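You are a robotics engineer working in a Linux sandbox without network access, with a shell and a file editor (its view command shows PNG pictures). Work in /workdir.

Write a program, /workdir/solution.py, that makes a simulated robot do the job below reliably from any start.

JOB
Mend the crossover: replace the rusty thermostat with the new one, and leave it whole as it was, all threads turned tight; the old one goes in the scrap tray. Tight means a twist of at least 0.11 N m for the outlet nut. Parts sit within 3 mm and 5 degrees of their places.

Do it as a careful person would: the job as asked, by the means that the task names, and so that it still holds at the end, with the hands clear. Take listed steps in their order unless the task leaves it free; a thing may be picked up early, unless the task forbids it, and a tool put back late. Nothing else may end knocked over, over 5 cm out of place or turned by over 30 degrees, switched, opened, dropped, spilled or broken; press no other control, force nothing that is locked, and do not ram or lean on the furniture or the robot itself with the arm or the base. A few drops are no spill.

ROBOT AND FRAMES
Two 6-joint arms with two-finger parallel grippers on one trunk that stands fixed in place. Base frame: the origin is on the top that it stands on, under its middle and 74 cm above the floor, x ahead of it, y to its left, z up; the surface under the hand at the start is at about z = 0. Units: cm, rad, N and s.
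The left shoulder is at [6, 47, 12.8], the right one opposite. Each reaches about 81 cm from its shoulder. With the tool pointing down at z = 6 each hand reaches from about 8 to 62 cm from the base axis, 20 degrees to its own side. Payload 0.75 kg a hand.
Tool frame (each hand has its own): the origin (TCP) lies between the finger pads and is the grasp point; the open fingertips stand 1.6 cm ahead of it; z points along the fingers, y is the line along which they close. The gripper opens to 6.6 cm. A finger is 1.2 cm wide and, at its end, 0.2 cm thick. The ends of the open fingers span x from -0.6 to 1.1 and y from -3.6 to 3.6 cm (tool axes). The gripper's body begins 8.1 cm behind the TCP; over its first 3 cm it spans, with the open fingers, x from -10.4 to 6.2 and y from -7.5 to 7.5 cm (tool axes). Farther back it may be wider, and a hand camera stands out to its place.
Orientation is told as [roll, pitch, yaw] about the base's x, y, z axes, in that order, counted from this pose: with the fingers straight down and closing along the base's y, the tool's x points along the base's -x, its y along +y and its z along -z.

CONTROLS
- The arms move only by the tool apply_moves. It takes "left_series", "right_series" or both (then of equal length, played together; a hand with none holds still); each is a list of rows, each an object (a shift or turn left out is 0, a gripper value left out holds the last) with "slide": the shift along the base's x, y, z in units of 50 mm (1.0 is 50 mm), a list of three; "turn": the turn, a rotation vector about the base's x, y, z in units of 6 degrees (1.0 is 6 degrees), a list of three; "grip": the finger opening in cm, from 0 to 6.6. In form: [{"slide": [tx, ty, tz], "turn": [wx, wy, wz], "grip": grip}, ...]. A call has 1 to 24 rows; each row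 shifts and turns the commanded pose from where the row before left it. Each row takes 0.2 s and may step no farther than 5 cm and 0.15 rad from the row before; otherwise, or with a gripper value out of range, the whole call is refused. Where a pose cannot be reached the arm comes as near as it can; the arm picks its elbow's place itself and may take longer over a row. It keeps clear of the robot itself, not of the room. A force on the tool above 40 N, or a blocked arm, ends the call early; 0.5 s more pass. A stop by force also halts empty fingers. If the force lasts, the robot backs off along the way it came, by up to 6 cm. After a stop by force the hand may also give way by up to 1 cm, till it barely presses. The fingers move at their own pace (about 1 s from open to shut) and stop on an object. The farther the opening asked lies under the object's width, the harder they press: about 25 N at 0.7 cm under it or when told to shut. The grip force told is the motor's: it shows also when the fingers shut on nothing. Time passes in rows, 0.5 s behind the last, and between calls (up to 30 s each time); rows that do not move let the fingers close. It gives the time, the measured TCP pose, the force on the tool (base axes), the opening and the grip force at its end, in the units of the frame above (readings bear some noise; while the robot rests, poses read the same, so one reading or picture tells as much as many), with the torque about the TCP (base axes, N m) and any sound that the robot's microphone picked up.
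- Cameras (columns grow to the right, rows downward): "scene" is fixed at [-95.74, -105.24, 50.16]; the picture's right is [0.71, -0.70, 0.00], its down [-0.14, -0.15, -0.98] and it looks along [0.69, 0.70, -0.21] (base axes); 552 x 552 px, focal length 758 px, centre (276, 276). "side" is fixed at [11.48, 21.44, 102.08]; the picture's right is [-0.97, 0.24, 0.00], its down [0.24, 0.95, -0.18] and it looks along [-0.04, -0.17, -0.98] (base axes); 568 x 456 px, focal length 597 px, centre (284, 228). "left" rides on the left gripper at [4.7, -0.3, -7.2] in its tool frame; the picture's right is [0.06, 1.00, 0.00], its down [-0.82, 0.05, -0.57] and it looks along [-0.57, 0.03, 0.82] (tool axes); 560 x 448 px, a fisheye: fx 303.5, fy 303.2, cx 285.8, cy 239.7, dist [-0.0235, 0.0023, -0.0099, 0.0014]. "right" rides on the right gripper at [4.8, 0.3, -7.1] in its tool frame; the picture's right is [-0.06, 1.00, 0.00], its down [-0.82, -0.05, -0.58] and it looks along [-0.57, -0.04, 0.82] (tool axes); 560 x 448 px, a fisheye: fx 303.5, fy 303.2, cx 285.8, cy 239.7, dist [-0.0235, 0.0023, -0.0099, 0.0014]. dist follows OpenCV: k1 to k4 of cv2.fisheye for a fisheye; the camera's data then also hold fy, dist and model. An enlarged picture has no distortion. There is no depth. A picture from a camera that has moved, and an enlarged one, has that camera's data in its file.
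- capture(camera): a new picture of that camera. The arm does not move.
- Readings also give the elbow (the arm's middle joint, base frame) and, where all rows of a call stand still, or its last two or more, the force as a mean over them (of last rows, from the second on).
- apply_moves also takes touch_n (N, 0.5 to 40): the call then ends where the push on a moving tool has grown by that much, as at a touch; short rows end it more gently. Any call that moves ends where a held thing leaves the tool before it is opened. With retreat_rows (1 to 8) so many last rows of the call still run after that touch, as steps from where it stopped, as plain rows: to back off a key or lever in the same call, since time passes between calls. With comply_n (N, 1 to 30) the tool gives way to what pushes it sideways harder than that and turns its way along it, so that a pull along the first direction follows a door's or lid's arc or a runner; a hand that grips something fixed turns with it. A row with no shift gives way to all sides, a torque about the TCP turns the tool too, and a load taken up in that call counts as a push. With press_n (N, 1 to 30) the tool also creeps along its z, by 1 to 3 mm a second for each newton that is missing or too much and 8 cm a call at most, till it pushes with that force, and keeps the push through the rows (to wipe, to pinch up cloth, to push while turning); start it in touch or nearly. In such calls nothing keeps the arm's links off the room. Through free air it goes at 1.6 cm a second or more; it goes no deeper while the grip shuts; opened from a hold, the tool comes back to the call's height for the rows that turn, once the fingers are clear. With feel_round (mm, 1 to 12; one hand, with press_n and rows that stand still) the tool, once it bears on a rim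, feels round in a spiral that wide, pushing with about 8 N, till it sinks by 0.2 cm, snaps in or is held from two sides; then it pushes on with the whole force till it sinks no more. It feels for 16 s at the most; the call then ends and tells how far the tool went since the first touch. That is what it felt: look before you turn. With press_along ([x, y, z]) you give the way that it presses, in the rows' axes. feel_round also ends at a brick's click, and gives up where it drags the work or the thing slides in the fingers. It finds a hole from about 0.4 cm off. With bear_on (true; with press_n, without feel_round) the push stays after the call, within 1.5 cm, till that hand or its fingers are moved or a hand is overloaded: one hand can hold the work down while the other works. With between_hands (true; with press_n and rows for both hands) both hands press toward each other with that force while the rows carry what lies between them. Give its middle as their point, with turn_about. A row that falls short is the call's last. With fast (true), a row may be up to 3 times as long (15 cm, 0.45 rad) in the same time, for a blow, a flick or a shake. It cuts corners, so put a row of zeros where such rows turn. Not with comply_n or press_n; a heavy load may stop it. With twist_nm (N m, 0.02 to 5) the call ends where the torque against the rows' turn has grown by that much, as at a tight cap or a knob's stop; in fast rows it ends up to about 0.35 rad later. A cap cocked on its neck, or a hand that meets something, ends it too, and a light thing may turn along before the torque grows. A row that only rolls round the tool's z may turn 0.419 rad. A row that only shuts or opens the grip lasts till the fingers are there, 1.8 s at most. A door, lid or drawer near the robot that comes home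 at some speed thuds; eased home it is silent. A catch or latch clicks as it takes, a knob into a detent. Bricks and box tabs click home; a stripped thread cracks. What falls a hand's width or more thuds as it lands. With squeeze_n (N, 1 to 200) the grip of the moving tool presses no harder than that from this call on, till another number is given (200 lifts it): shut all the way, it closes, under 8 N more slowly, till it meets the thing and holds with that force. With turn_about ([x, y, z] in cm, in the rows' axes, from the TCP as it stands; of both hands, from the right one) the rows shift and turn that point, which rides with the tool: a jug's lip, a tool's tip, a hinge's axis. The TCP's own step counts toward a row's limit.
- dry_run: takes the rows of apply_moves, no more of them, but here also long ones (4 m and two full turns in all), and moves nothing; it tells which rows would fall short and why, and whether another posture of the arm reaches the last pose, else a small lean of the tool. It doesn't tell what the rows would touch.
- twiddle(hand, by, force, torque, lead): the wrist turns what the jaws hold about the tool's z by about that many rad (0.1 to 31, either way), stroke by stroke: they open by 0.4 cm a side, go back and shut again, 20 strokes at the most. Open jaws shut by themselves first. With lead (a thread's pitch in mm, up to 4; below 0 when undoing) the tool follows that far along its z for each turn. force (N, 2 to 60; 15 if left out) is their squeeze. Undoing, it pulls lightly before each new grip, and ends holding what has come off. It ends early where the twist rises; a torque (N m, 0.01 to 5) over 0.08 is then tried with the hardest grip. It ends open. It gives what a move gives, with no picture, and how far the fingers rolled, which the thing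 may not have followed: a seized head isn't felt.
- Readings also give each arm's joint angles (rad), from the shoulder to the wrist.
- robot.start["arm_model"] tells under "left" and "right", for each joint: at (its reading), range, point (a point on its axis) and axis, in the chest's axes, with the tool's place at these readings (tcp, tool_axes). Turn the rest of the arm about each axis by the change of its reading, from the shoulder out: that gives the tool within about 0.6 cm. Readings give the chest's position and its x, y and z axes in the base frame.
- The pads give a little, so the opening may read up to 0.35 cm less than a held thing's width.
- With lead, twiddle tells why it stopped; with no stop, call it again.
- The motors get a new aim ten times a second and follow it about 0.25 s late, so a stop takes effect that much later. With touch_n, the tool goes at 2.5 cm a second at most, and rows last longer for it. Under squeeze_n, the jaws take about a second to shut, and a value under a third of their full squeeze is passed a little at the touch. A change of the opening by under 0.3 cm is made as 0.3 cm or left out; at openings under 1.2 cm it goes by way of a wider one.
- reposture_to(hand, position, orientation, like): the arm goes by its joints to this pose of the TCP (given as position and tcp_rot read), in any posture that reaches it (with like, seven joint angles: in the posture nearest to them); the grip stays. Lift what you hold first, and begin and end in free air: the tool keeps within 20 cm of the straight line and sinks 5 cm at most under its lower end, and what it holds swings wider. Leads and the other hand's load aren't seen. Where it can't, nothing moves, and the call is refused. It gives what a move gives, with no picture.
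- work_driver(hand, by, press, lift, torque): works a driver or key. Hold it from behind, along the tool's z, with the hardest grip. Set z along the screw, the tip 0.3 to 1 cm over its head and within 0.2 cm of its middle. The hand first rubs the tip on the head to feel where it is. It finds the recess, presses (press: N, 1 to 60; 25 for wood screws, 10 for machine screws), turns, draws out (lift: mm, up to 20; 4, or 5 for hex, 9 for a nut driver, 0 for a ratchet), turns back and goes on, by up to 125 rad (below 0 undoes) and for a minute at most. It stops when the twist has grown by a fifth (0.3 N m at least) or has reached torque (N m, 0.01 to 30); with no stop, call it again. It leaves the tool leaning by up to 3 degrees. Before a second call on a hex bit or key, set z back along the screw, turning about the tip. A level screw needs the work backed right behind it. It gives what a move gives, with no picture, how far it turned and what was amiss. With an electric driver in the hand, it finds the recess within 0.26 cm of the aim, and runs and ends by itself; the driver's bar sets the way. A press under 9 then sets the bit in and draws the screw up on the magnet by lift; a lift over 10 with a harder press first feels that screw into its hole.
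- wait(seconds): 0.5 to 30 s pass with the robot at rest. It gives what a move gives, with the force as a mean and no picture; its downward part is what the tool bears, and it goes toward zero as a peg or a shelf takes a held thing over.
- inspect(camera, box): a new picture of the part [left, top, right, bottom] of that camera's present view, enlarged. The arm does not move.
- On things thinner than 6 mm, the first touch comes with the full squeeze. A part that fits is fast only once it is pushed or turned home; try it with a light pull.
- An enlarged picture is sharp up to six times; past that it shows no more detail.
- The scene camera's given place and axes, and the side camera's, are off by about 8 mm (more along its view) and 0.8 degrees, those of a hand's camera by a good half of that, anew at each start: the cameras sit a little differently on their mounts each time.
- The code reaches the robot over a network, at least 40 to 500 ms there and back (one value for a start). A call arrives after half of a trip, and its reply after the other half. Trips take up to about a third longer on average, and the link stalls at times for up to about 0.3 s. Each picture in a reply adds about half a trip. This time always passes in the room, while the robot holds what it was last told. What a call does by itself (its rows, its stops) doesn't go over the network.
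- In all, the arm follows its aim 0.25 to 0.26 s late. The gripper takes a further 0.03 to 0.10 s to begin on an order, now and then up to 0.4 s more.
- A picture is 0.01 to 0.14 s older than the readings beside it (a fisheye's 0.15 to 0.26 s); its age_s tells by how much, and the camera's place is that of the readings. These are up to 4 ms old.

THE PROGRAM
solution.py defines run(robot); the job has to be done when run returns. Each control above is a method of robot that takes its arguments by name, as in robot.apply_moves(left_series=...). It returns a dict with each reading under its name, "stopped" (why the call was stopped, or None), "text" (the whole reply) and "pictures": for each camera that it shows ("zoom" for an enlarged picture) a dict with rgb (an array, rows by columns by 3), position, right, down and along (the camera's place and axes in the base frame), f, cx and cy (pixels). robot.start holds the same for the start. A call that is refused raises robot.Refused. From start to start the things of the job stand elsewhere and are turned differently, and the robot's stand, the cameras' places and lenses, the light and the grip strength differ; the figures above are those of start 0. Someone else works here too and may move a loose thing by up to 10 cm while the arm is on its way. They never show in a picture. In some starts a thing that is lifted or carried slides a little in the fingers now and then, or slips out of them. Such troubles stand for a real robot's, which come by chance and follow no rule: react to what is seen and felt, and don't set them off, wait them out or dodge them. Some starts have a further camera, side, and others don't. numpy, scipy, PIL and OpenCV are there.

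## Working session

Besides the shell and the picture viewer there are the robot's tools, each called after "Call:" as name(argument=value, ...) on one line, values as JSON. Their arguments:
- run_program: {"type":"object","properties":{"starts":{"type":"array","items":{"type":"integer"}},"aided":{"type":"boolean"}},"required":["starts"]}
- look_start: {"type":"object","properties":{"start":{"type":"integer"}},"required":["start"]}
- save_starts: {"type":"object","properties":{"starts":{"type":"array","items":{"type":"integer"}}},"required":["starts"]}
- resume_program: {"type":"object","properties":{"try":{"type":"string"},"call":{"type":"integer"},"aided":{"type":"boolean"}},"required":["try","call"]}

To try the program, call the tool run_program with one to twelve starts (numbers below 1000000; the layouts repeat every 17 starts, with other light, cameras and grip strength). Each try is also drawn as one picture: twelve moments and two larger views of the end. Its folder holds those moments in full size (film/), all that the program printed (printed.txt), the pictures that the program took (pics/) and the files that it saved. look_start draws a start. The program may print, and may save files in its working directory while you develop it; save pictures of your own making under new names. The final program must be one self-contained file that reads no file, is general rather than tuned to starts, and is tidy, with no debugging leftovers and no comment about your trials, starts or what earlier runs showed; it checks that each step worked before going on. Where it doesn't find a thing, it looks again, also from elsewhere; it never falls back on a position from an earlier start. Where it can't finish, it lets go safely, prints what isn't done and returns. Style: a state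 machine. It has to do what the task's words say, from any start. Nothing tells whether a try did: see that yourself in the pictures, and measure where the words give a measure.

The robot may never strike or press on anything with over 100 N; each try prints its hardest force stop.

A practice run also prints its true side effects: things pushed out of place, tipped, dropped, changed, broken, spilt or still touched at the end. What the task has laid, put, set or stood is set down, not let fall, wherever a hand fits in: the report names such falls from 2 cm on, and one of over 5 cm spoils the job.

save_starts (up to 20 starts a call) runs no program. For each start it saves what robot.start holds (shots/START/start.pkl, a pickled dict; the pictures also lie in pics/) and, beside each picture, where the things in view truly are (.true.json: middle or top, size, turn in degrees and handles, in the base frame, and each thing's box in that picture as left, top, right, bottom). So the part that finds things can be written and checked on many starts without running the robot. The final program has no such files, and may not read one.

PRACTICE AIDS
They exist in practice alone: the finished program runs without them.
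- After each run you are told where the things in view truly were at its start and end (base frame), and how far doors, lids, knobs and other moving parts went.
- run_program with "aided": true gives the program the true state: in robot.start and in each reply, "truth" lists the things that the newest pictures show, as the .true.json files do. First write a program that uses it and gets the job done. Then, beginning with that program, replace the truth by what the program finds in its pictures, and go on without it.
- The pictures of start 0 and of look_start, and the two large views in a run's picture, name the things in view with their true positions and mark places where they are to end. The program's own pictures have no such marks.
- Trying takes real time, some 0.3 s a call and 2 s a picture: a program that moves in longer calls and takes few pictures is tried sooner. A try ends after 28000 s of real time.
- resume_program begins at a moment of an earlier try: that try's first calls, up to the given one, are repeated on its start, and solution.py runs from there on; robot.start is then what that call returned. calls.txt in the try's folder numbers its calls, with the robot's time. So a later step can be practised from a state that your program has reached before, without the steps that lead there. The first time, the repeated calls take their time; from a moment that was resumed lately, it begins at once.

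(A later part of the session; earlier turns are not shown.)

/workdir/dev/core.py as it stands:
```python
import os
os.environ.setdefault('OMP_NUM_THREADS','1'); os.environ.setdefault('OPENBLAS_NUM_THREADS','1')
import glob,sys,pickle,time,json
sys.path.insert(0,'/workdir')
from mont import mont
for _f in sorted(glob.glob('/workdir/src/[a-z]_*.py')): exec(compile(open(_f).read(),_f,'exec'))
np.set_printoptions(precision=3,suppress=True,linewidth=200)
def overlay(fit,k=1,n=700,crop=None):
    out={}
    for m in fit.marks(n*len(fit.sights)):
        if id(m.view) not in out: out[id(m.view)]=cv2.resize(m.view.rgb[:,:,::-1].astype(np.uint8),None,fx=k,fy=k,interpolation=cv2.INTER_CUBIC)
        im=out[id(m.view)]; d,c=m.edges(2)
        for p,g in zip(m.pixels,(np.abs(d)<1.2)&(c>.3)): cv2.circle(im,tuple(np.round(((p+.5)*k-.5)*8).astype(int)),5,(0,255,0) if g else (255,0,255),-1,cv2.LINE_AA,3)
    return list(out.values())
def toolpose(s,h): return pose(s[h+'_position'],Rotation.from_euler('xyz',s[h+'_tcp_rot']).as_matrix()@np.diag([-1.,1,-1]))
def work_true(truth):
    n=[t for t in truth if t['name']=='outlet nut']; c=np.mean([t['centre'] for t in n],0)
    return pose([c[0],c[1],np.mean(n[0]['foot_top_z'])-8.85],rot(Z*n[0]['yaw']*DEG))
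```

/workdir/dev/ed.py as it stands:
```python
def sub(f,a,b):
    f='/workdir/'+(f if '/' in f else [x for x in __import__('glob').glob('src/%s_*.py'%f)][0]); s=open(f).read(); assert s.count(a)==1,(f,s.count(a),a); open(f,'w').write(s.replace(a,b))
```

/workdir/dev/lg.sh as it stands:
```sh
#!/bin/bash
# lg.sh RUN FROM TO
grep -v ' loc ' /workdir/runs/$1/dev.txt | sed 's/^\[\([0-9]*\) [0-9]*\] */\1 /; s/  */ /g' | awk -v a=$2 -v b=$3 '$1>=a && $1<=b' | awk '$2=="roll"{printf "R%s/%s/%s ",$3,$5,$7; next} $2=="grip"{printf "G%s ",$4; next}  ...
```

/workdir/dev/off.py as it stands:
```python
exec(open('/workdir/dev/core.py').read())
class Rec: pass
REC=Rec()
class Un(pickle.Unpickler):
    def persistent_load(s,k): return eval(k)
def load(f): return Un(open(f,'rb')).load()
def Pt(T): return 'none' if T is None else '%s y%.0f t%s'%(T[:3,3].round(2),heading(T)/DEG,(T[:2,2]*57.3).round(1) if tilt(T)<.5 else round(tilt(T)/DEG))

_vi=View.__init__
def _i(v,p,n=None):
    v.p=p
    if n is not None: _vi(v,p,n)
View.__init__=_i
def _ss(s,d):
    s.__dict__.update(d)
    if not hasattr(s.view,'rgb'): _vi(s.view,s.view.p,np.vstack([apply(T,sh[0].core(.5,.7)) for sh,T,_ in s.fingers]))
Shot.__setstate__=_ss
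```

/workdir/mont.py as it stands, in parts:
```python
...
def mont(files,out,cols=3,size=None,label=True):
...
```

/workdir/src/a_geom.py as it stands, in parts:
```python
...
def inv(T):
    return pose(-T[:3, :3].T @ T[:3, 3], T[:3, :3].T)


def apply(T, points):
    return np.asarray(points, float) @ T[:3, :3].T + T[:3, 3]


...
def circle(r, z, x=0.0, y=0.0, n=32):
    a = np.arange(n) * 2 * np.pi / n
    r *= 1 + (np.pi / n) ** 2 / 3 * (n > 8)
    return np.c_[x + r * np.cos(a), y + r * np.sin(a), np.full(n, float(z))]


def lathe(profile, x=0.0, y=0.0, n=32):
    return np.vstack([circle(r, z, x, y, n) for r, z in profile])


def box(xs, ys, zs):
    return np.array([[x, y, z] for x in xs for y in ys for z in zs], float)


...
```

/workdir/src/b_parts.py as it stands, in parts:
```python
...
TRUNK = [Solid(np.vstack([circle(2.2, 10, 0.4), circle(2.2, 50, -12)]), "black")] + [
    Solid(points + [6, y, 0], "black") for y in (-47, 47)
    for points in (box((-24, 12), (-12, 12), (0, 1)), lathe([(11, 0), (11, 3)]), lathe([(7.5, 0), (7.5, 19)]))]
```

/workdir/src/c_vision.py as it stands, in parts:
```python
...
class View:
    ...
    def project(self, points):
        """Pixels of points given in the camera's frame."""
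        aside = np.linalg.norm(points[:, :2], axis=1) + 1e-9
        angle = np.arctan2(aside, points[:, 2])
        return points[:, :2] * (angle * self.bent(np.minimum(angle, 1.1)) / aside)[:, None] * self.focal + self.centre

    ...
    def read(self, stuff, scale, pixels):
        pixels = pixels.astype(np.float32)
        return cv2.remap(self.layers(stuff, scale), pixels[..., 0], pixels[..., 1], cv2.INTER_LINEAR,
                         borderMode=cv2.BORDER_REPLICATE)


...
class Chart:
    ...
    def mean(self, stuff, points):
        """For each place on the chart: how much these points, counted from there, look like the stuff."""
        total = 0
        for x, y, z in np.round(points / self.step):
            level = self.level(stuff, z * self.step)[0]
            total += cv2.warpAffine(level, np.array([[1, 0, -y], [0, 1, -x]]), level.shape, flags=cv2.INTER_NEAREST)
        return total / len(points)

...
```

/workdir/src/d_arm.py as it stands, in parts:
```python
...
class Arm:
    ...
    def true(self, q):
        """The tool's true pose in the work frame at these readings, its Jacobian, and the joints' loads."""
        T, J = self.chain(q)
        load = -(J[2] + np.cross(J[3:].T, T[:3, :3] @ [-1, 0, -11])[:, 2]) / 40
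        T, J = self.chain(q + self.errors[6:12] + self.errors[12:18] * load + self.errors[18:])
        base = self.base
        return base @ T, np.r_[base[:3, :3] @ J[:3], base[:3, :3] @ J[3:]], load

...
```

View /workdir/v/m.png

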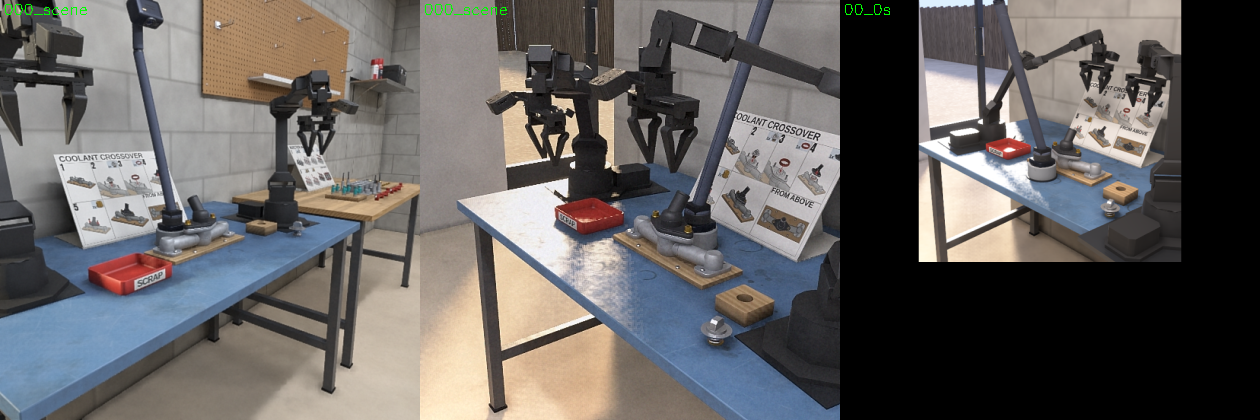

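Call:
save_starts(starts=[200,201,202,203,204,205,206,207,208,209,210,211,212,213,214,215,216,111,145,230])

```text
shots/200: start.pkl, pics/000_scene.true.json, pics/000_right.true.json, pics/000_left.true.json, pics/000_side.true.json
shots/201: start.pkl, pics/000_scene.true.json, pics/000_right.true.json, pics/000_left.true.json, pics/000_side.true.json
shots/202: start.pkl, pics/000_scene.true.json, pics/000_right.true.json, pics/000_left.true.json, pics/000_side.true.json
shots/203: start.pkl, pics/000_scene.true.json, pics/000_right.true.json, pics/000_left.true.json, pics/000_side.true.json
shots/204: start.pkl, pics/000_scene.true.json, pics/000_right.true.json, pics/000_left.true.json, pics/000_side.true.json
shots/205: start.pkl, pics/000_scene.true.json, pics/000_right.true.json, pics/000_left.true.json, pics/000_side.true.json
shots/206: start.pkl, pics/000_scene.true.json, pics/000_right.true.json, pics/000_left.true.json, pics/000_side.true.json
shots/207: start.pkl, pics/000_scene.true.json, pics/000_right.true.json, pics/000_left.true.json, pics/000_side.true.json
shots/208: start.pkl, pics/000_scene.true.json, pics/000_right.true.json, pics/000_left.true.json, pics/000_side.true.json
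shots/209: start.pkl, pics/000_scene.true.json, pics/000_right.true.json, pics/000_left.true.json, pics/000_side.true.json
shots/210: start.pkl, pics/000_scene.true.json, pics/000_right.true.json, pics/000_left.true.json, pics/000_side.true.json
shots/211: start.pkl, pics/000_scene.true.json, pics/000_right.true.json, pics/000_left.true.json, pics/000_side.true.json
shots/212: start.pkl, pics/000_scene.true.json, pics/000_right.true.json, pics/000_left.true.json, pics/000_side.true.json
shots/213: start.pkl, pics/000_scene.true.json, pics/000_right.true.json, pics/000_left.true.json, pics/000_side.true.json
shots/214: start.pkl, pics/000_scene.true.json, pics/000_right.true.json, pics/000_left.true.json, pics/000_side.true.json
shots/215: start.pkl, pics/000_scene.true.json, pics/000_right.true.json, pics/000_left.true.json, pics/000_side.true.json
shots/216: start.pkl, pics/000_scene.true.json, pics/000_right.true.json, pics/000_left.true.json, pics/000_side.true.json
shots/111: start.pkl, pics/000_scene.true.json, pics/000_right.true.json, pics/000_left.true.json, pics/000_side.true.json
shots/145: start.pkl, pics/000_scene.true.json, pics/000_right.true.json, pics/000_left.true.json, pics/000_side.true.json
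shots/230: start.pkl, pics/000_scene.true.json, pics/000_right.true.json, pics/000_left.true.json, pics/000_side.true.json
```

```bash
cd /workdir && cat > dev/stands.py <<'E'
import json,glob,os,numpy as np,sys
rows=[]
for d0 in glob.glob('/workdir/shots/*'):
    s=int(os.path.basename(d0)); got={}
    for f in glob.glob(d0+'/pics/*.true.json'):
        d=json.load(open(f)); d=d if isinstance(d,list) else d.get('things',d)
        for t in d:
            if 'centre' in t: got.setdefault(t['name'],{})[tuple(t['centre'])]=t
    n=np.array(list(got['outlet nut'])); c=n.mean(0); yaw=list(got['outlet nut'].values())[0]['yaw']
    g=lambda k:'(%.0f,%.0f)'%list(got[k])[0][:2] if k in got else '-'
    rows.append((s%17,s,'%d: c(%.0f,%.0f)y%.0f n%s'%(s,c[0],c[1],yaw,g('new thermostat'))))
for l in range(17): print(l,' | '.join(r[2] for r in sorted(rows) if r[0]==l))
E
python3 dev/stands.py
```

```text
0 0: c(20,-2)y-92 n(5,-15) | 17: c(20,-2)y-92 n(5,-15) | 34: c(20,-2)y-92 n(5,-15) | 204: c(20,-2)y-92 n(5,-15)
1 1: c(15,-5)y-92 n(25,-34) | 18: c(15,-5)y-92 n(25,-34) | 35: c(15,-5)y-92 n(25,-34) | 205: c(15,-5)y-92 n(25,-34)
2 2: c(20,-1)y-88 n(19,-19) | 19: c(20,-1)y-88 n(19,-19) | 206: c(20,-1)y-88 n(19,-19)
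3 3: c(16,-4)y-94 n(21,-22) | 20: c(16,-4)y-94 n(21,-22) | 207: c(16,-4)y-94 n(21,-22)
4 4: c(16,0)y-76 n(18,-18) | 21: c(16,0)y-76 n(18,-18) | 208: c(16,0)y-76 n(18,-18)
5 5: c(20,-5)y-97 n(14,-22) | 22: c(20,-5)y-97 n(14,-22) | 209: c(20,-5)y-97 n(14,-22)
6 6: c(13,4)y85 n(20,24) | 23: c(13,4)y85 n(20,24) | 210: c(13,4)y85 n(20,24)
7 7: c(17,-5)y-95 n(28,-19) | 24: c(17,-5)y-95 n(28,-19) | 211: c(17,-5)y-95 n(28,-19)
8 8: c(16,-2)y-79 n(17,-20) | 212: c(16,-2)y-79 n(17,-20)
9 9: c(9,3)y98 n(21,36) | 26: c(9,3)y98 n(21,36) | 111: c(9,3)y98 n(21,36) | 145: c(11,-0)y-82 n(-1,-33) | 213: c(9,3)y98 n(21,36) | 230: c(15,-1)y98 n(26,32)
10 10: c(19,-1)y-86 n(26,-23) | 27: c(19,-1)y-86 n(26,-23) | 214: c(19,-1)y-86 n(26,-23)
11 11: c(18,-2)y-84 n(26,-24) | 28: c(18,-2)y-84 n(26,-24) | 215: c(18,-2)y-84 n(26,-24)
12 12: c(20,-4)y-94 n(25,-29) | 29: c(20,-4)y-94 n(25,-29) | 216: c(20,-4)y-94 n(25,-29)
13 13: c(16,-3)y-84 n(4,-12) | 30: c(16,-3)y-84 n(4,-12) | 200: c(16,-3)y-84 n(4,-12)
14 14: c(17,8)y83 n(30,19) | 31: c(17,8)y83 n(30,19) | 201: c(17,8)y83 n(30,19)
15 15: c(17,-4)y-86 n(25,-22) | 32: c(17,-4)y-86 n(25,-22) | 202: c(17,-4)y-86 n(25,-22)
16 16: c(13,-0)y99 n(18,28) | 33: c(13,-0)y99 n(18,28) | 203: c(13,-0)y99 n(18,28)
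```

```bash
cd /workdir && cat src/c_vision.py
```

```text
# ---------------------------------------------------------------- pictures

def ramp(value, zero, one):
    return np.clip((value - zero) / (one - zero), 0, 1)


class View:
    """One picture from a hand's fisheye camera: its lens, and how much each pixel looks like each kind of stuff."""

    def __init__(self, picture, neutral):
        self.rgb = np.asarray(picture["rgb"], np.float32)
        self.size = np.array(self.rgb.shape[1::-1])
        self.focal, self.dist = np.array([picture["f"], picture["fy"]], float), picture["dist"]
        self.centre = np.array([picture["cx"], picture["cy"]]) - 0.5
        self.sharp = cv2.GaussianBlur(self.rgb, (0, 0), 0.8)
        self.stuff = self.classify(cv2.GaussianBlur(self.rgb, (0, 0), 1.0), self.cast(neutral))

    def cast(self, neutral):
        """The colour cast, from points in the camera's frame at which it sees something without colour."""
        pixels = self.project(neutral)
        columns, rows = pixels[self.holds(pixels)].round().astype(int).T
        colours = np.log(cv2.blur(self.rgb, (5, 5))[rows, columns] + 8)
        return np.median(colours - colours.mean(1, keepdims=True), 0).astype(np.float32)

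    @staticmethod
    def classify(rgb, cast):
        r, g, b = (np.log(rgb + 8) - cast).transpose(2, 0, 1)
        bright = rgb.max(2)
        grey = ramp(np.abs(b - r), 0.3, 0.16)
        return {None: np.zeros_like(r),
                "bench": ramp(b - r, 0.15, 0.32),
                "wood": ramp(r - b, 0.08, 0.26) * ramp(g - b, 0.75, 0.55) * ramp(r - g, 0.5, 0.35),
                "brass": ramp(g - b, 0.35, 0.7) * ramp(r - g, 0.62, 0.47),
                "red": ramp(r - g, 0.3, 0.55) * ramp((r - g) - (g - b), 0.1, 0.3),
                "rust": ramp(r - g, 0.24, 0.34) * ramp((r - g) - (g - b), 0.0, 0.1) * ramp((r - g) - (g - b), 0.48, 0.32),
                "black": ramp(bright, 135, 85) * ramp(np.abs(r - b), 0.45, 0.28),
                "metal": ramp(bright, 60, 110) * grey,
                "paper": ramp(bright, 80, 120) * ramp(b - r, 0.3, 0.15) * ramp(r - b, 0.45, 0.3)}

    def bent(self, angle):
        return 1 + sum(k * angle ** (2 * i + 2) for i, k in enumerate(self.dist))

    def project(self, points):
        """Pixels of points given in the camera's frame."""
        aside = np.linalg.norm(points[:, :2], axis=1) + 1e-9
        angle = np.arctan2(aside, points[:, 2])
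        return points[:, :2] * (angle * self.bent(np.minimum(angle, 1.1)) / aside)[:, None] * self.focal + self.centre

    def holds(self, pixels):
        inside = ((pixels > 5) & (pixels < self.size - 6)).all(1)
        return inside & (np.linalg.norm((pixels - self.centre) / self.focal, axis=1) < 0.99)

    @lru_cache(maxsize=24)
    def layers(self, stuff, scale):
        """Colour and likeness to the stuff, blurred over scale pixels."""
        stack = np.dstack([self.sharp, self.stuff[stuff]]).astype(np.float32)
        return cv2.GaussianBlur(stack, (0, 0), 0.7 * scale) if scale > 1 else stack

    def read(self, stuff, scale, pixels):
        pixels = pixels.astype(np.float32)
        return cv2.remap(self.layers(stuff, scale), pixels[..., 0], pixels[..., 1], cv2.INTER_LINEAR,
                         borderMode=cv2.BORDER_REPLICATE)


# ---------------------------------------------------------------- fitting shapes to pictures

def hidden(blockers, points):
    """Which points of the camera's frame lie behind blockers: (shape, pose in that frame, margin)."""
    covered = np.zeros(len(points), bool)
    for shape, T, margin in blockers:
        back = inv(T)
        local = apply(back, points)
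        for solid in solids(shape):
            covered |= solid.hides(back[:3, 3], local, margin)
    return covered


class Marks:
    """Points along the edges that a picture should show, with their normals and how they move with the unknowns."""

    def __init__(self, sight, x, count):
        self.view = view = sight.view
        T = sight.place(x)
        runs, stuffs = [], []
        for shape, at in sight.parts:
            eye = inv(T @ at)[:3, 3]
            for solid in shape:
                if solid.shown:
                    ends, outward, outline = solid.edges(eye)
                    runs.append(np.c_[apply(at, solid.points[ends[:, 0]]), apply(at, solid.points[ends[:, 1]]),
                                      outward @ at[:3, :3].T, np.full(len(ends), solid.shown)])
                    stuffs += [solid.stuff if edge else None for edge in outline]
        runs = np.vstack(runs)
        length = view.focal[0] * np.linalg.norm(unit(apply(T, runs[:, :3])) - unit(apply(T, runs[:, 3:6])), axis=1)
        total = np.cumsum(length)
        along = np.arange(1.0, total[-1], max(2.0, total[-1] / (3 * count)))
        i = np.searchsorted(total, along)
        tangent = runs[i, 3:6] - runs[i, :3]
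        points = runs[i, 3:6] - tangent * ((total[i] - along) / length[i])[:, None]
        seen = apply(T, points)
        keep = np.nonzero(view.holds(view.project(seen)) & (seen[:, 2] > 1))[0]
        own = [(shape, T @ at, -0.02) for shape, at in sight.parts]
        keep = keep[~hidden(own + list(sight.blockers), seen[keep])]
        self.length = len(keep) * total[-1] / max(len(along), 1)
        if len(keep) > count:
            keep = keep[np.linspace(0, len(keep) - 1, count).astype(int)]
        i, points, tangent = i[keep], points[keep], tangent[keep]
        self.weight = runs[i, 9]
        self.pixels = view.project(seen[keep])
        self.tangent = unit(view.project(apply(T, points + 0.01 * unit(tangent))) - self.pixels)
        self.normal = self.tangent[:, ::-1] * [-1, 1]
        outward = view.project(apply(T, points + 0.01 * unit(runs[i, 6:9]))) - self.pixels
        self.normal *= np.where((self.normal * outward).sum(1) < 0, -1, 1)[:, None]
        self.motion = np.stack([view.project(apply(sight.place(x + 1e-3 * e), points)) - self.pixels
                                for e in np.eye(len(x))], 2) / 1e-3
        self.across = np.einsum("nd,ndk->nk", self.normal, self.motion)
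        names = [stuffs[k] for k in i]
        self.groups = {name: np.array([n == name for n in names]) for name in dict.fromkeys(names)}

    def likeness(self, steps, scale):
        """For each trial step of the unknowns, summed over the marks: how well the picture bears them out."""
        total = np.zeros(len(steps))
        for stuff, group in self.groups.items():
            at = self.pixels[group] + np.einsum("ndk,mk->mnd", self.motion[group], steps, optimize=True)
            out = self.normal[group] * (scale + 0.5)
            change = self.view.read(stuff, scale, at - out) - self.view.read(stuff, scale, at + out)
            contrast = np.abs(change[..., :3]).sum(2)
            total += (contrast / (contrast + 60) + change[..., 3]) @ self.weight[group]
        return total

    def edges(self, reach):
        """How far along its normal each mark finds its edge, and how clear that edge is (0 to 1)."""
        offsets = np.arange(-reach - 2, reach + 2.1, 0.5)
        found, clear = np.zeros((2, len(self.pixels)))
        for stuff, group in self.groups.items():
            line = self.pixels[group, None] + self.normal[group, None] * offsets[:, None]
            profile = sum(self.view.read(stuff, 1, line + aside * self.tangent[group, None]) for aside in (-1.5, 0, 1.5)) / 3
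            slope = np.linalg.norm(profile[:, 4:, :3] - profile[:, :-4, :3], axis=2) / 2
            before, here, after = slope[:, 1:-3], slope[:, 2:-2], slope[:, 3:-1]
            leaves = np.clip(0.3 + profile[:, :-8, 3] - profile[:, 8:, 3], 0.1, 1)
            worth = (here > before) * (here >= after) * np.sqrt(np.maximum(here - 2.5, 0)) * leaves
            worth = worth * np.exp(-2 * (offsets[4:-4] / reach) ** 2)
            best = np.arange(len(worth)), worth.argmax(1)
            curve = np.minimum(before[best] - 2 * here[best] + after[best], -1e-6)
            found[group] = offsets[4:-4][best[1]] + np.clip(0.25 * (before[best] - after[best]) / curve, -0.5, 0.5)
            clear[group] = (worth[best] > 0) * ramp(here[best], 2.5, 8)
        return found, clear


class Sight:
    """Parts, each (shape, pose), riding on a frame that place(x) sets before the camera of a view."""

    def __init__(self, view, parts, place, blockers=()):
        self.view, self.parts, self.place, self.blockers = view, parts, place, blockers


class Fit:
    """Finds the unknowns x, each expected to be about 0 +- 1, for which the sights match their pictures."""

    def __init__(self, sights, unknowns, seed=0):
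        self.sights, self.x = sights, np.zeros(unknowns)
        self.random = np.random.default_rng(seed)
        self.spread, self.match, self.likeness, self.length = np.eye(unknowns), 0.0, 0.0, 0.0

    def worth(self):
        return self.match + 0.5 * self.likeness

    def evidence(self):
        return self.length ** 0.5 * (self.worth() - 0.7)

    def found(self, least):
        """Whether the part is there, with at least that share of its edges."""
        return self.match > least and self.worth() > least + 0.33 and self.length > 50

    def marks(self, count):
        every = [Marks(sight, self.x, max(count // len(self.sights), 40)) for sight in self.sights]
        return [marks for marks in every if len(marks.pixels)]

    def seek(self, trials=500):
        """A random search that narrows down on ever sharper pictures."""
        root = 1.3 * np.eye(len(self.x))
        for _ in range(8):
            every = self.marks(160)
            if not every:
                break
            across = np.vstack([marks.across for marks in every])
            blur = np.sqrt(((across @ root) ** 2).sum(1).mean())
            if blur < 1.5:
                break
            scale = int(2 ** np.clip(np.round(np.log2(blur / 4)), 0, 3))
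            steps = self.random.standard_normal((trials, len(self.x))) @ root.T
            steps[0] = 0
            worth = sum(marks.likeness(steps, scale) for marks in every) / sum(marks.weight.sum() for marks in every)
            elite = steps[np.argsort(0.004 * ((self.x + steps) ** 2).sum(1) - worth)[:trials // 25]]
            self.x = self.x + elite[0]
            scatter = elite - elite.mean(0)
            root = np.linalg.cholesky(0.7 * scatter.T @ scatter / len(elite) + 0.06 * root @ root.T)
        return self

    def polish(self, reaches=(6, 4, 2.5, 2), count=500):
        """Robust least squares on the distances to the nearest edges."""
        for reach in reaches:
            every = self.marks(count)
            if not every:
                return self
            across = np.vstack([marks.across for marks in every])
            found, clear = np.hstack([marks.edges(reach) for marks in every])
            step = np.zeros(len(self.x))
            for tolerance in np.maximum(reach * np.array([0.5, 0.35, 0.25, 0.25]), 0.7):
                weight = clear / (1 + ((found - across @ step) / tolerance) ** 2) ** 2
                sureness = across.T @ (across * weight[:, None]) + np.eye(len(step))
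                step = np.linalg.solve(sureness, across.T @ (weight * found) - self.x)
            self.x = self.x + step
        self.spread = np.linalg.inv(sureness)
        weights = np.concatenate([marks.weight for marks in every])
        self.match = float(np.average(clear * ramp(np.abs(found - across @ step), 1.6, 0.8), weights=weights))
        self.likeness = float(sum(marks.likeness(step[None], 2)[0] for marks in every) / weights.sum())
        self.length = sum(marks.length for marks in every)
        return self


class Shot:
    """A view with its camera's pose in the work frame, and the fingers that stand before it."""

    def __init__(self, view, camera, fingers):
        self.view, self.camera, self.fingers = view, camera, fingers

    def blockers(self, parts):
        return self.fingers + [(shape, inv(self.camera) @ at, -0.05) for shape, at in parts]

    def pixels(self, points):
        return self.view.project(apply(inv(self.camera), points))

    def distance(self, points):
        """How far off the points are, counted the farther the fewer of them it shows."""
        seen = apply(inv(self.camera), points)
        shown = self.view.holds(self.view.project(seen)) & ~hidden(self.fingers, seen)
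        return norm(seen.mean(0)) / (shown.mean() + 0.01)

    def bare(self, parts):
        """A mask of the picture that leaves out the fingers and these parts."""
        view = self.view
        mask = view.holds(np.indices(view.size).T.reshape(-1, 2)).reshape(view.size[::-1]).astype(np.uint8)
        for shape, T, _ in self.blockers(parts):
            for solid in solids(shape):
                points = apply(T, solid.wires(1.0))
                points = points[unit(points)[:, 2] > 0.2]
                if len(points):
                    cv2.fillConvexPoly(mask, cv2.convexHull(view.project(points).round().astype(np.int32)), 0)
        return cv2.erode(mask, np.ones((5, 5))).astype(np.float32)


def measure(shape, guess, slack, shots, others=(), seeds=2):
    """Fits a part near a guess of its pose, which is off by about slack. The fit's pose tells where it is.

    The cameras of all shots but the first may be aimed a little otherwise than is thought.
    """
    middle, unknowns = pose(corners(shape).mean(0)), 4 + 2 * len(shots)

    def place(x):
        return nudged(guess @ middle, np.multiply(slack, x[:6])) @ inv(middle)

    def before(k):
        back = inv(shots[k].camera)
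        return lambda x: (pose(R=rot(0.008 * np.r_[x[4 + 2 * k:6 + 2 * k], 0])) @ back if k else back) @ place(x)

    sights = [Sight(shot.view, [(shape, HERE)], before(k), shot.blockers(others)) for k, shot in enumerate(shots)]
    fits = [Fit(sights, unknowns).polish()] + [Fit(sights, unknowns, seed).seek().polish() for seed in range(seeds)]
    best = max(fits, key=Fit.worth)
    best.pose = place(best.x)
    return best


# ---------------------------------------------------------------- searching the bench

class Chart:
    """What some shots show over a square of the bench, leaving out the parts that are known already."""

    def __init__(self, shots, known, middle, half, step):
        self.shots, self.masks, self.step = shots, [shot.bare(known) for shot in shots], step
        ticks = np.arange(-half, half + step / 2, step)
        self.grid = np.stack(np.meshgrid(ticks + middle[0], ticks + middle[1], 0, indexing="ij"), -1)[:, :, 0]
        self.levels = {}

    def level(self, stuff, z):
        """How much the points at height z look like the stuff, and in how many shots they show."""
        if (stuff, z) not in self.levels:
            total = 0
            for shot, mask in zip(self.shots, self.masks):
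                pixels = shot.pixels(self.grid.reshape(-1, 3) + z * Z).reshape(len(self.grid), -1, 2).astype(np.float32)
                total += cv2.remap(np.dstack([mask * shot.view.stuff[stuff], mask]), pixels, None, cv2.INTER_LINEAR)
            self.levels[stuff, z] = total[..., 0] / (total[..., 1] + 0.2), total[..., 1]
        return self.levels[stuff, z]

    def mean(self, stuff, points):
        """For each place on the chart: how much these points, counted from there, look like the stuff."""
        total = 0
        for x, y, z in np.round(points / self.step):
            level = self.level(stuff, z * self.step)[0]
            total += cv2.warpAffine(level, np.array([[1, 0, -y], [0, 1, -x]]), level.shape, flags=cv2.INTER_NEAREST)
        return total / len(points)

    def scores(self, shape, lies):
        """How well the part, lying in each of these ways, has its own stuff inside and the bench around it."""
        probes = {}
        for solid in solids(shape):
            if solid.shown and solid.stuff:
                probes.setdefault(solid.stuff, []).append(solid.core(self.step, 0.85))
        probes = {stuff: scattered(np.vstack(points), 24) for stuff, points in probes.items()}
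        wires = np.vstack([solid.wires(self.step) for solid in solids(shape) if solid.shown])
        for T in lies:
            inside = np.prod([self.mean(stuff, apply(T, points)) for stuff, points in probes.items()], 0) ** (1 / len(probes))
            points = apply(T, wires)
            sides = ConvexHull(points[:, :2]).equations
            outside = points[:, :2] @ sides[:, :2].T + sides[:, 2]
            points[:, :2] += sides[outside.argmax(1), :2] * (self.step + 0.03 * np.ptp(points[:, :2]))
            around = scattered(points[outside.max(1) > -0.1], 20)
            grounds = {"bench", "wood"} if shape[0].stuff == "metal" else {"bench", "wood", "metal", "black", "red"} - {shape[0].stuff}
            ground = np.minimum(sum(self.mean(stuff, around) * (1 if stuff == "bench" else 0.6) for stuff in grounds), 1)
            yield inside * (0.5 + 1.5 * ground - 0.5 * self.mean(shape[0].stuff, around))

    def places(self, shape, lies, count, possible=1.0):
        """The likeliest places of a part that lies in one of these ways, each with the poses that it may have there."""
        lies = [pose(-apply(T, shape[0].middle) * [1, 1, 0]) @ T for T in lies]
        scores = np.array(list(self.scores(shape, lies)), np.float32) * possible
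        best = scores.max(0)
        for rank in range(1, count + 1):
            i, j = np.unravel_index(best.argmax(), best.shape)
            if best[i, j] < 0.2:
                return
            apart = np.linalg.norm(self.grid - self.grid[i, j], axis=2) / self.step
            near, points = scores[:, apart < 3], self.grid[apart < 3]
            likeliest = np.argsort(-near.max(1))[:56 // rank]
            yield [pose(points[near[k].argmax()]) @ lies[k] for k in likeliest if near[k].max() > 0.6 * best[i, j]]
            best[apart < 6] = 0
```

```bash
cd /workdir && cat > dev/t22.py <<'E'
exec(open('/workdir/dev/off.py').read())
import sys; sys.path.insert(0,'/workdir'); from mont import mont
ims=[]
for f in ['0026','0326']:
    b,t,shots,a=load('/workdir/runs/032_start145/s/%s_find.pkl'%f)
    for s in shots[-1:] if f=='0026' else shots:
        im=np.ascontiguousarray((255*(s.view.rgb[:,:,::-1]/255)**.6).astype(np.uint8))
        for so in TRUNK[1:4]:
            p=apply(inv(s.camera)@b.mast.pose,so.points); p=p[p[:,2]>1]
            for u in s.view.project(p): cv2.circle(im,tuple(np.round(u).astype(int).tolist()),1,(0,255,0),-1)
        ims.append(im)
mont(ims,'/workdir/v/m.png',3)
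E
python3 dev/t22.py
```

```text
(no output)
```

View /workdir/v/m.png

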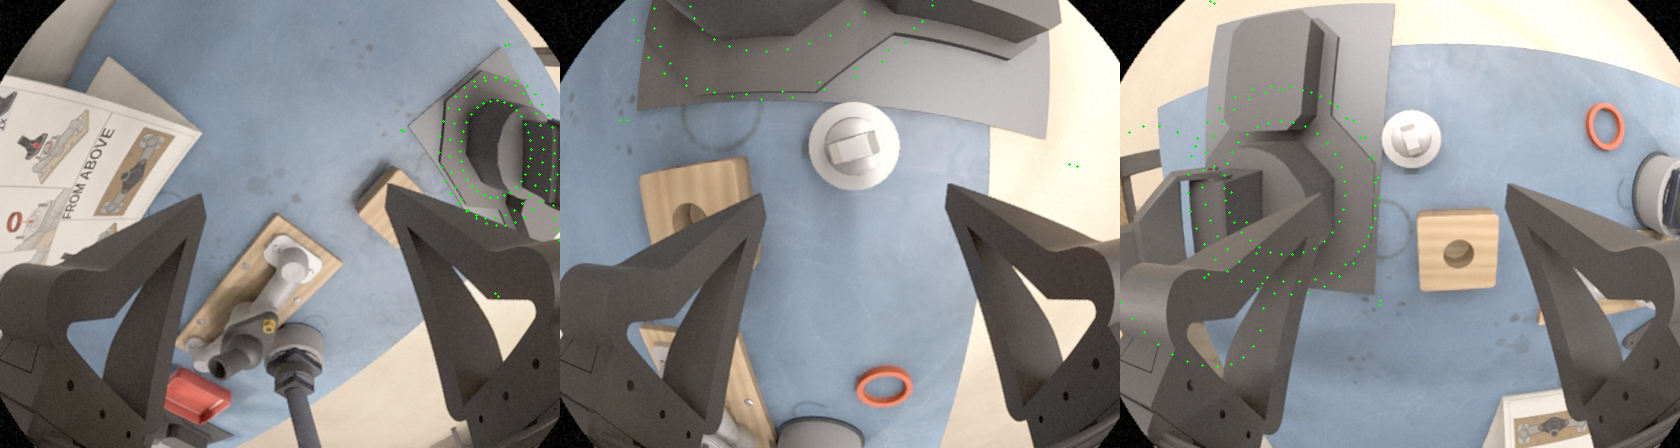

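```bash
cd /workdir && python3 - <<'E'
exec(open('dev/ed.py').read())
sub('b','''    for points in (box((-24, 12), (-12, 12), (0, 1)), lathe([(11, 0), (11, 3)]), lathe([(7.5, 0), (7.5, 19)]))]''',
'''    for points in (box((-21, 10.5), (-10.5, 10.5), (0, 1)), box((-20, 0), (-5.5, 5.5), (0, 7)), lathe([(7, 0), (5.8, 17)]))]''')
E
grep '# \|!' runs/032_start150/dev.txt | cut -c1-230
```

```text
[4 4] # survey  1 cpu 0
[26 55] # unscrew outlet nut 1 cpu 28
[109 221] !  UNSEEN outle threaded [-6.49 -0.61  8.89] y-94 t[-9.4 -4.6] m0.30 l0.34  | T (5.6 0.0 8.3) y0 t0
[109 221] !TROUBLE Trouble('the outlet nut is not where it was') ['unscrew', 'seize', 'confirm']
[109 221] # search outlet nut 1 cpu 29
[117 242] # unscrew outlet nut 1 cpu 35
[187 374] # park outlet nut 1 cpu 36
[197 392] # take water outlet 1 cpu 37
[209 421] # park water outlet 1 cpu 40
[219 439] # take seal ring 1 cpu 42
[231 462] # park seal ring 1 cpu 46
[241 481] # take rusty thermostat 1 cpu 47
[256 513] # scrap rusty thermostat 1 cpu 49
[269 536] # take new thermostat 1 cpu 51
[283 560] # fit new thermostat 1 cpu 52
[297 588] # take seal ring 2 cpu 54
[308 606] # fit seal ring 1 cpu 55
[322 632] # take water outlet 2 cpu 56
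[334 660] !STOP apply_moves stopped in row 9 (left hand): the held thing left the tool; the commanded pose is now the measured one
[334 660] !TROUBLE Trouble('stopped in row 9 (left hand): the held thing left the tool; the commanded pose is now the measured one') ['take', 'lift', 'move', 'follow', 'send']
[336 662] # fit water outlet 1 cpu 57
[338 667] !  UNSEEN water held [-0.1  -0.75 11.61] y-4 t[1.2 4.4] m0.49 l0.70 H[ 0.31 -0.11  1.97] | T (-0.2 -0.3 9.0) y-4 t2
[338 667] !  UNSEEN water held [-0.09 -0.79 11.09] y-3 t[-1.3  9.6] m0.48 l0.72 H[ 0.31 -0.11  1.97] | T (-0.2 -0.3 9.0) y-4 t2
[338 667] !TROUBLE Trouble('the water outlet has slid in the fingers') ['fit', 'check_hold']
[338 667] # park water outlet 2 cpu 58
[348 685] # take water outlet 3 cpu 59
[361 705] # fit water outlet 2 cpu 60
[385 744] # take outlet nut 1 cpu 63
[399 768] # fit outlet nut 1 cpu 64
[418 806] # screw outlet nut 1 cpu 65
[505 934] # take outlet nut 1 cpu 67
[520 964] # fit outlet nut 1 cpu 68
[538 991] !STOP apply_moves stopped in row 7 (right hand): the force on the tool passed its limit at 40 N (the readings are from after the stop); the commanded pose is now the measured one
[538 991] !TROUBLE Trouble('stopped in row 7 (right hand): the force on the tool passed its limit at 40 N (the readings are from after the stop); the commanded pose is now the measured one') ['fit', 'offer', 'sink', 'shift', 'send
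[540 993] # fit outlet nut 2 cpu 69
[541 995] !STOP apply_moves stopped in row 4 (right hand): the held thing left the tool; the commanded pose is now the measured one
[541 995] !TROUBLE Trouble('stopped in row 4 (right hand): the held thing left the tool; the commanded pose is now the measured one') ['fit', 'travel', 'move', 'follow', 'send']
[544 998] # search outlet nut 1 cpu 69
[554 1027] # unscrew outlet nut 2 cpu 80
[566 1060] !STOP apply_moves stopped in row 8 (left hand): the held thing left the tool; the commanded pose is now the measured one
[566 1060] !TROUBLE Trouble('stopped in row 8 (left hand): the held thing left the tool; the commanded pose is now the measured one') ['unscrew', 'turn', 'roll', 'send']
[569 1062] # unscrew outlet nut 3 cpu 80
[590 1103] !STOP apply_moves stopped in row 10 (left hand): the held thing left the tool; the commanded pose is now the measured one
[590 1103] !TROUBLE Trouble('stopped in row 10 (left hand): the held thing left the tool; the commanded pose is now the measured one') ['unscrew', 'turn', 'roll', 'send']
[593 1107] # unscrew outlet nut 4 cpu 81
[599 1124] !TROUBLE Trouble("a pose is out of the left arm's reach") ['unscrew', 'take_stand', 'close_in', 'move']
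[599 1124] # unscrew outlet nut 5 cpu 82
[611 1144] !STOP apply_moves stopped in row 8 (left hand): the held thing left the tool; the commanded pose is now the measured one
[611 1144] !TROUBLE Trouble('stopped in row 8 (left hand): the held thing left the tool; the commanded pose is now the measured one') ['unscrew', 'turn', 'roll', 'send']
[614 1148] # unscrew outlet nut 6 cpu 83
[625 1170] !STOP apply_moves stopped in row 8 (left hand): the held thing left the tool; the commanded pose is now the measured one
[625 1170] !TROUBLE Trouble('stopped in row 8 (left hand): the held thing left the tool; the commanded pose is now the measured one') ['unscrew', 'turn', 'roll', 'send']
[628 1173] # unscrew outlet nut 7 cpu 84
[639 1194] !STOP apply_moves stopped in row 7 (left hand): the force on the tool passed its limit at 58 N (the readings are from after the stop); the commanded pose is now the measured one
[639 1194] !TROUBLE Trouble('stopped in row 7 (left hand): the force on the tool passed its limit at 58 N (the readings are from after the stop); the commanded pose is now the measured one') ['unscrew', 'turn', 'roll', 'send']
[642 1197] # unscrew outlet nut 8 cpu 85
[654 1220] !STOP apply_moves stopped in row 7 (left hand): the force on the tool passed its limit at 59 N (the readings are from after the stop); the commanded pose is now the measured one
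[654 1220] !TROUBLE Trouble('stopped in row 7 (left hand): the force on the tool passed its limit at 59 N (the readings are from after the stop); the commanded pose is now the measured one') ['unscrew', 'turn', 'roll', 'send']
[657 1223] # unscrew outlet nut 9 cpu 86
[668 1243] !STOP apply_moves stopped in row 7 (left hand): the force on the tool passed its limit at 59 N (the readings are from after the stop); the commanded pose is now the measured one
[668 1243] !TROUBLE Trouble('stopped in row 7 (left hand): the force on the tool passed its limit at 59 N (the readings are from after the stop); the commanded pose is now the measured one') ['unscrew', 'turn', 'roll', 'send']
[671 1246] # unscrew outlet nut 10 cpu 87
[688 1276] # fit outlet nut 3 cpu 88
[699 1298] !TROUBLE Trouble('the outlet nut has slid in the fingers') ['fit', 'offer', 'is_on_stud', 'check_hold']
[699 1298] # park outlet nut 1 cpu 89
[710 1317] # take outlet nut 2 cpu 90
[720 1336] # fit outlet nut 4 cpu 91
[734 1366] # screw outlet nut 1 cpu 92
[825 1504] # check  1 cpu 94
[863 1578] # END cpu 98
```

```bash
cd /workdir && dev/lg.sh 032_start150 95 120 330; echo ....; dev/lg.sh 032_start150 520 575 260; echo ...; dev/lg.sh 032_start150 660 700 260; ls runs/032_start150/o | awk -F_ '$1>=536 && $1<=600' | tr '\n' ' '
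```

```text
a0 G1.21 R240/1.21/0.72 100 sink -0.65 [-0.03 0.04 0.14]
101 sink -0.65 [-0.12 -0.11 0.18]
a0 G0.0 109 ! UNSEEN outle threaded [-6.49 -0.61 8.89] y-94 t[-9.4 -4.6] m0.30 l0.34 | T (5.6 0.0 8.3) y0 t0
109 !TROUBLE Trouble('the outlet nut is not where it was') ['unscrew', 'seize', 'confirm']
109 # search outlet nut 1 cpu 29
117 find outle True [-11.01 -15.33 0.22] y31 t[0.9 1.3] 5s | T (-10.9 -15.5 0.0) y111 t0
117 # unscrew outlet nut 1 cpu 35
....
520 see outle held [-11.01 -15.59 2.33] y21 t[0.5 0.2] m0.83 l0.96 H[-0.08 0.01 0.52] | T (-10.8 -15.6 2.2) y111 t0
520 # fit outlet nut 1 cpu 68
525 see outle held [-5.67 0.22 10.76] y91 t[-0.1 -0.8] m0.82 l0.85 H[-0.09 0. 0.53] | T (-5.6 0.4 10.6) y-180 t1
534 see outle held [-5.61 -0.06 9.98] y90 t[ 0. -0.2] m0.85 l0.85 H[-0.1 -0. 0.54] | T (-5.6 0.1 9.9) y179 t1
a3 538 !STOP apply_moves stopped in row 7 (right hand): the force on the tool passed its limit at 40 N (the readings are from after the stop); the commanded pose is now the measured one
538 !TROUBLE Trouble('stopped in row 7 (right hand): the force on the tool passed its limit at 40 N (the readings are from after the stop); the commanded pose is now the measured one') ['fit', 'offer', 'sink', 'shift', 'send']
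540 # fit outlet nut 2 cpu 69
541 !STOP apply_moves stopped in row 4 (right hand): the held thing left the tool; the commanded pose is now the measured one
541 !TROUBLE Trouble('stopped in row 4 (right hand): the held thing left the tool; the commanded pose is now the measured one') ['fit', 'travel', 'move', 'follow', 'send']
544 # search outlet nut 1 cpu 69
554 find outle True [-5.58 -0.02 8.84] y87 t[-0.3 1.1] 9s | T (-5.6 -0.0 9.1) y178 t0
554 # unscrew outlet nut 2 cpu 80
559 see outle askew [-5.6 0.01 8.87] y88 t[-0.1 1.7] m0.88 l1.17 | T (-5.6 -0.0 9.1) y178 t0
561 see outle askew [-5.6 0.02 8.91] y88 t[-0. 0.7] m0.84 l1.07 | T (-5.6 -0.0 9.1) y178 t0
a1 G1.21 566 !STOP apply_moves stopped in row 8 (left hand): the held thing left the tool; the commanded pose is now the measured one
566 !TROUBLE Trouble('stopped in row 8 (left hand): the held thing left the tool; the commanded pose is now the measured one') ['unscrew', 'turn', 'roll', 'send']
569 # unscrew outlet nut 3 cpu 80
574 see outle askew [-5.59 -0.01 8.92] y92 t[-0.1 1.1] m0.88 l1.17 | T (-5.6 -0.0 9.1) y-178 t0
...
662 see outle askew [-5.6 -0.02 8.98] y-50 t[0.1 1.3] m0.87 l1.17 | T (-5.6 -0.0 9.1) y40 t0
664 see outle askew [-5.61 -0.02 8.99] y-51 t[0.1 0.6] m0.87 l1.12 | T (-5.6 -0.0 9.1) y40 t0
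a0 G1.21 668 !STOP apply_moves stopped in row 7 (left hand): the force on the tool passed its limit at 59 N (the readings are from after the stop); the commanded pose is now the measured one
668 !TROUBLE Trouble('stopped in row 7 (left hand): the force on the tool passed its limit at 59 N (the readings are from after the stop); the commanded pose is now the measured one') ['unscrew', 'turn', 'roll', 'send']
671 # unscrew outlet nut 10 cpu 87
676 see outle askew [-5.61 -0.03 8.99] y-54 t[0.3 1.4] m0.88 l1.19 | T (-5.6 -0.0 9.1) y37 t0
678 see outle askew [-5.59 -0.04 8.98] y-54 t[-0.5 0.5] m0.83 l1.06 | T (-5.6 -0.0 9.1) y37 t0
a1 G1.21 R240/1.21/0.64 684 sink -0.65 [0.02 0.01 0.25]
685 sink -0.65 [ 0.01 -0.05 0.41]
688 see outle held [-5.55 -0.24 11.55] y-175 t[-1.2 2.6] m0.99 l1.12 H[-0.24 0.02 0.64] | T (-5.7 -0.0 11.9) y-84 t1
688 # fit outlet nut 3 cpu 88
690 see outle held [-5.55 -0.11 10.84] y150 t[-0.4 1.4] m0.95 l0.89 H[-0.24 0.03 0.6 ] | T (-5.6 0.1 11.1) y-120 t3
692 see outle held [-5.49 -0.11 10.11] y149 t[-0.2 0.1] m0.95 l0.93 H[-0.23 0.03 0.57] | T (-5.5 0.1 10.3) y-121 t5
a4 697 sink 1.30 [ 0.14 -0.16 -1.24]
698 sink 0.45 [-0. -0. 0.]
699 see outle held [-5.54 -0.15 8.87] y148 t[-0.5 4.2] m0.96 l0.94 H[-0.24 0.01 0.62] | T (-5.6 -0.0 9.1) y-121 t0
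699 !TROUBLE Trouble('the outlet nut has slid in the fingers') ['fit', 'offer', 'is_on_stud', 'check_hold']
699 # park outlet nut 1 cpu 89
0559_out.jpg 0561_out.jpg 0574_out.jpg 0577_out.jpg 0599_out.jpg 
```

```bash
cd /workdir && dev/lg.sh 032_start150 26 95 600; echo ....; dev/lg.sh 032_start150 575 660 230 | grep -v TROUBLE; sed -n '96,108p;536,542p;562,567p' runs/032_start150/calls.txt | cut -c1-200
```

```text
26 find leafl True [-12.42 32.58 0.36] y-1 t[ 0.7 -0.3] 5s 
26 find scrap True [-29.13 -3.52 0.01] y-180 t[ 0.7 -0.1] 1s | T (-28.9 -3.6 0.0) y0 t0
26 find holde True [27.07 -4.46 -0.03] y-0 t[ 0. -0.3] 1s | T (27.1 -4.3 0.0) y0 t0
26 find new t True [ 12.42 -11.74 0.24] y146 t[-0.4 1.1] 13s | T (12.3 -11.5 0.0) y147 t0
26 # unscrew outlet nut 1 cpu 28
29 see outle seated [-5.62 -0.02 8.27] y30 t[0.4 0.2] m0.91 l1.26 | T (-5.6 -0.0 8.3) y0 t0
32 see outle seated [-5.62 -0.02 8.26] y30 t[-0.2 -0.3] m0.89 l1.16 | T (-5.6 -0.0 8.3) y0 t0
a1 G1.21 R240/1.21/0.50 a1 G1.21 R240/1.21/0.73 a2 G1.21 R240/1.21/0.90 a0 G1.21 R240/1.21/1.01 a1 G1.21 R240/1.21/0.32 67 sink 0.18 [ 0.06 0.02 -0.28]
a2 G1.21 R240/1.21/0.90 76 sink -0.23 [-0.02 -0.07 -0. ]
77 sink -0.38 [ 0.03 -0.03 0.15]
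a0 G1.21 R240/1.21/0.78 a0 G1.21 R240/1.21/0.61 86 sink -0.65 [ 0. -0. -0.]
a1 G1.21 R240/1.21/0.72 93 sink -0.65 [-0.01 -0. 0.03]
....
577 see outle askew [-5.59 -0. 8.94] y92 t[-0.5 0.9] m0.87 l1.10 | T (-5.6 -0.0 9.1) y-178 t0
a2 G1.21 R240/1.21/0.37 a2 G1.31 590 !STOP apply_moves stopped in row 10 (left hand): the held thing left the tool; the commanded pose is now the measured one
593 # unscrew outlet nut 4 cpu 81
599 see outle askew [-5.6 -0.01 8.94] y-42 t[0.6 0.6] m0.88 l1.12 | T (-5.6 -0.0 9.1) y48 t0
599 # unscrew outlet nut 5 cpu 82
602 see outle askew [-5.61 -0.03 8.95] y-42 t[0.6 1.3] m0.90 l1.17 | T (-5.6 -0.0 9.1) y48 t0
604 see outle askew [-5.6 -0. 8.98] y-43 t[-0. 0.4] m0.87 l1.07 | T (-5.6 -0.0 9.1) y48 t0
606 sink -0.18 [-0.04 -0.01 0. ]
607 sink -0.33 [ 0.01 -0.04 0.09]
a2 G1.21 611 !STOP apply_moves stopped in row 8 (left hand): the held thing left the tool; the commanded pose is now the measured one
614 # unscrew outlet nut 6 cpu 83
619 see outle askew [-5.6 -0.02 8.99] y-42 t[-0.1 1.3] m0.87 l1.20 | T (-5.6 -0.0 9.1) y48 t0
622 see outle askew [-5.59 -0.03 8.97] y-42 t[-0.2 0.5] m0.84 l1.08 | T (-5.6 -0.0 9.1) y48 t0
a0 G1.21 625 !STOP apply_moves stopped in row 8 (left hand): the held thing left the tool; the commanded pose is now the measured one
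628 # unscrew outlet nut 7 cpu 84
633 see outle askew [-5.59 -0.02 8.98] y-43 t[0.1 1.1] m0.92 l1.20 | T (-5.6 -0.0 9.1) y48 t0
636 see outle askew [-5.59 -0.03 8.97] y-43 t[0. 0.5] m0.88 l1.08 | T (-5.6 -0.0 9.1) y48 t0
a0 G1.21 639 !STOP apply_moves stopped in row 7 (left hand): the force on the tool passed its limit at 58 N (the readings are from after the stop); the commanded pose is now the measured one
642 # unscrew outlet nut 8 cpu 85
647 see outle askew [-5.58 -0.03 8.98] y-49 t[-0.2 1.2] m0.92 l1.14 | T (-5.6 -0.0 9.1) y41 t0
649 see outle askew [-5.61 -0.03 8.97] y-49 t[-0. 0.7] m0.93 l1.11 | T (-5.6 -0.0 9.1) y41 t0
652 sink -0.20 [-0.05 -0.04 0.06]
a0 G1.21 654 !STOP apply_moves stopped in row 7 (left hand): the force on the tool passed its limit at 59 N (the readings are from after the stop); the commanded pose is now the measured one
657 # unscrew outlet nut 9 cpu 86
96 200.1 s reposture_to
97 201.5 s apply_moves
98 202.6 s apply_moves
99 205.4 s apply_moves
100 207.9 s apply_moves
101 210.3 s apply_moves
102 211.3 s apply_moves
103 214.2 s apply_moves
104 215.0 s reposture_to
105 216.9 s apply_moves
106 218.1 s apply_moves
107 219.4 s apply_moves
108 221.0 s apply_moves
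536 986.9 s apply_moves
537 988.7 s apply_moves
538 990.7 s apply_moves
539 991.9 s wait
540 992.7 s reposture_to
541 994.6 s apply_moves
542 995.7 s wait
562 1052.1 s reposture_to
563 1054.2 s apply_moves
564 1055.8 s apply_moves
565 1056.8 s apply_moves
566 1059.5 s apply_moves
567 1060.6 s wait
```

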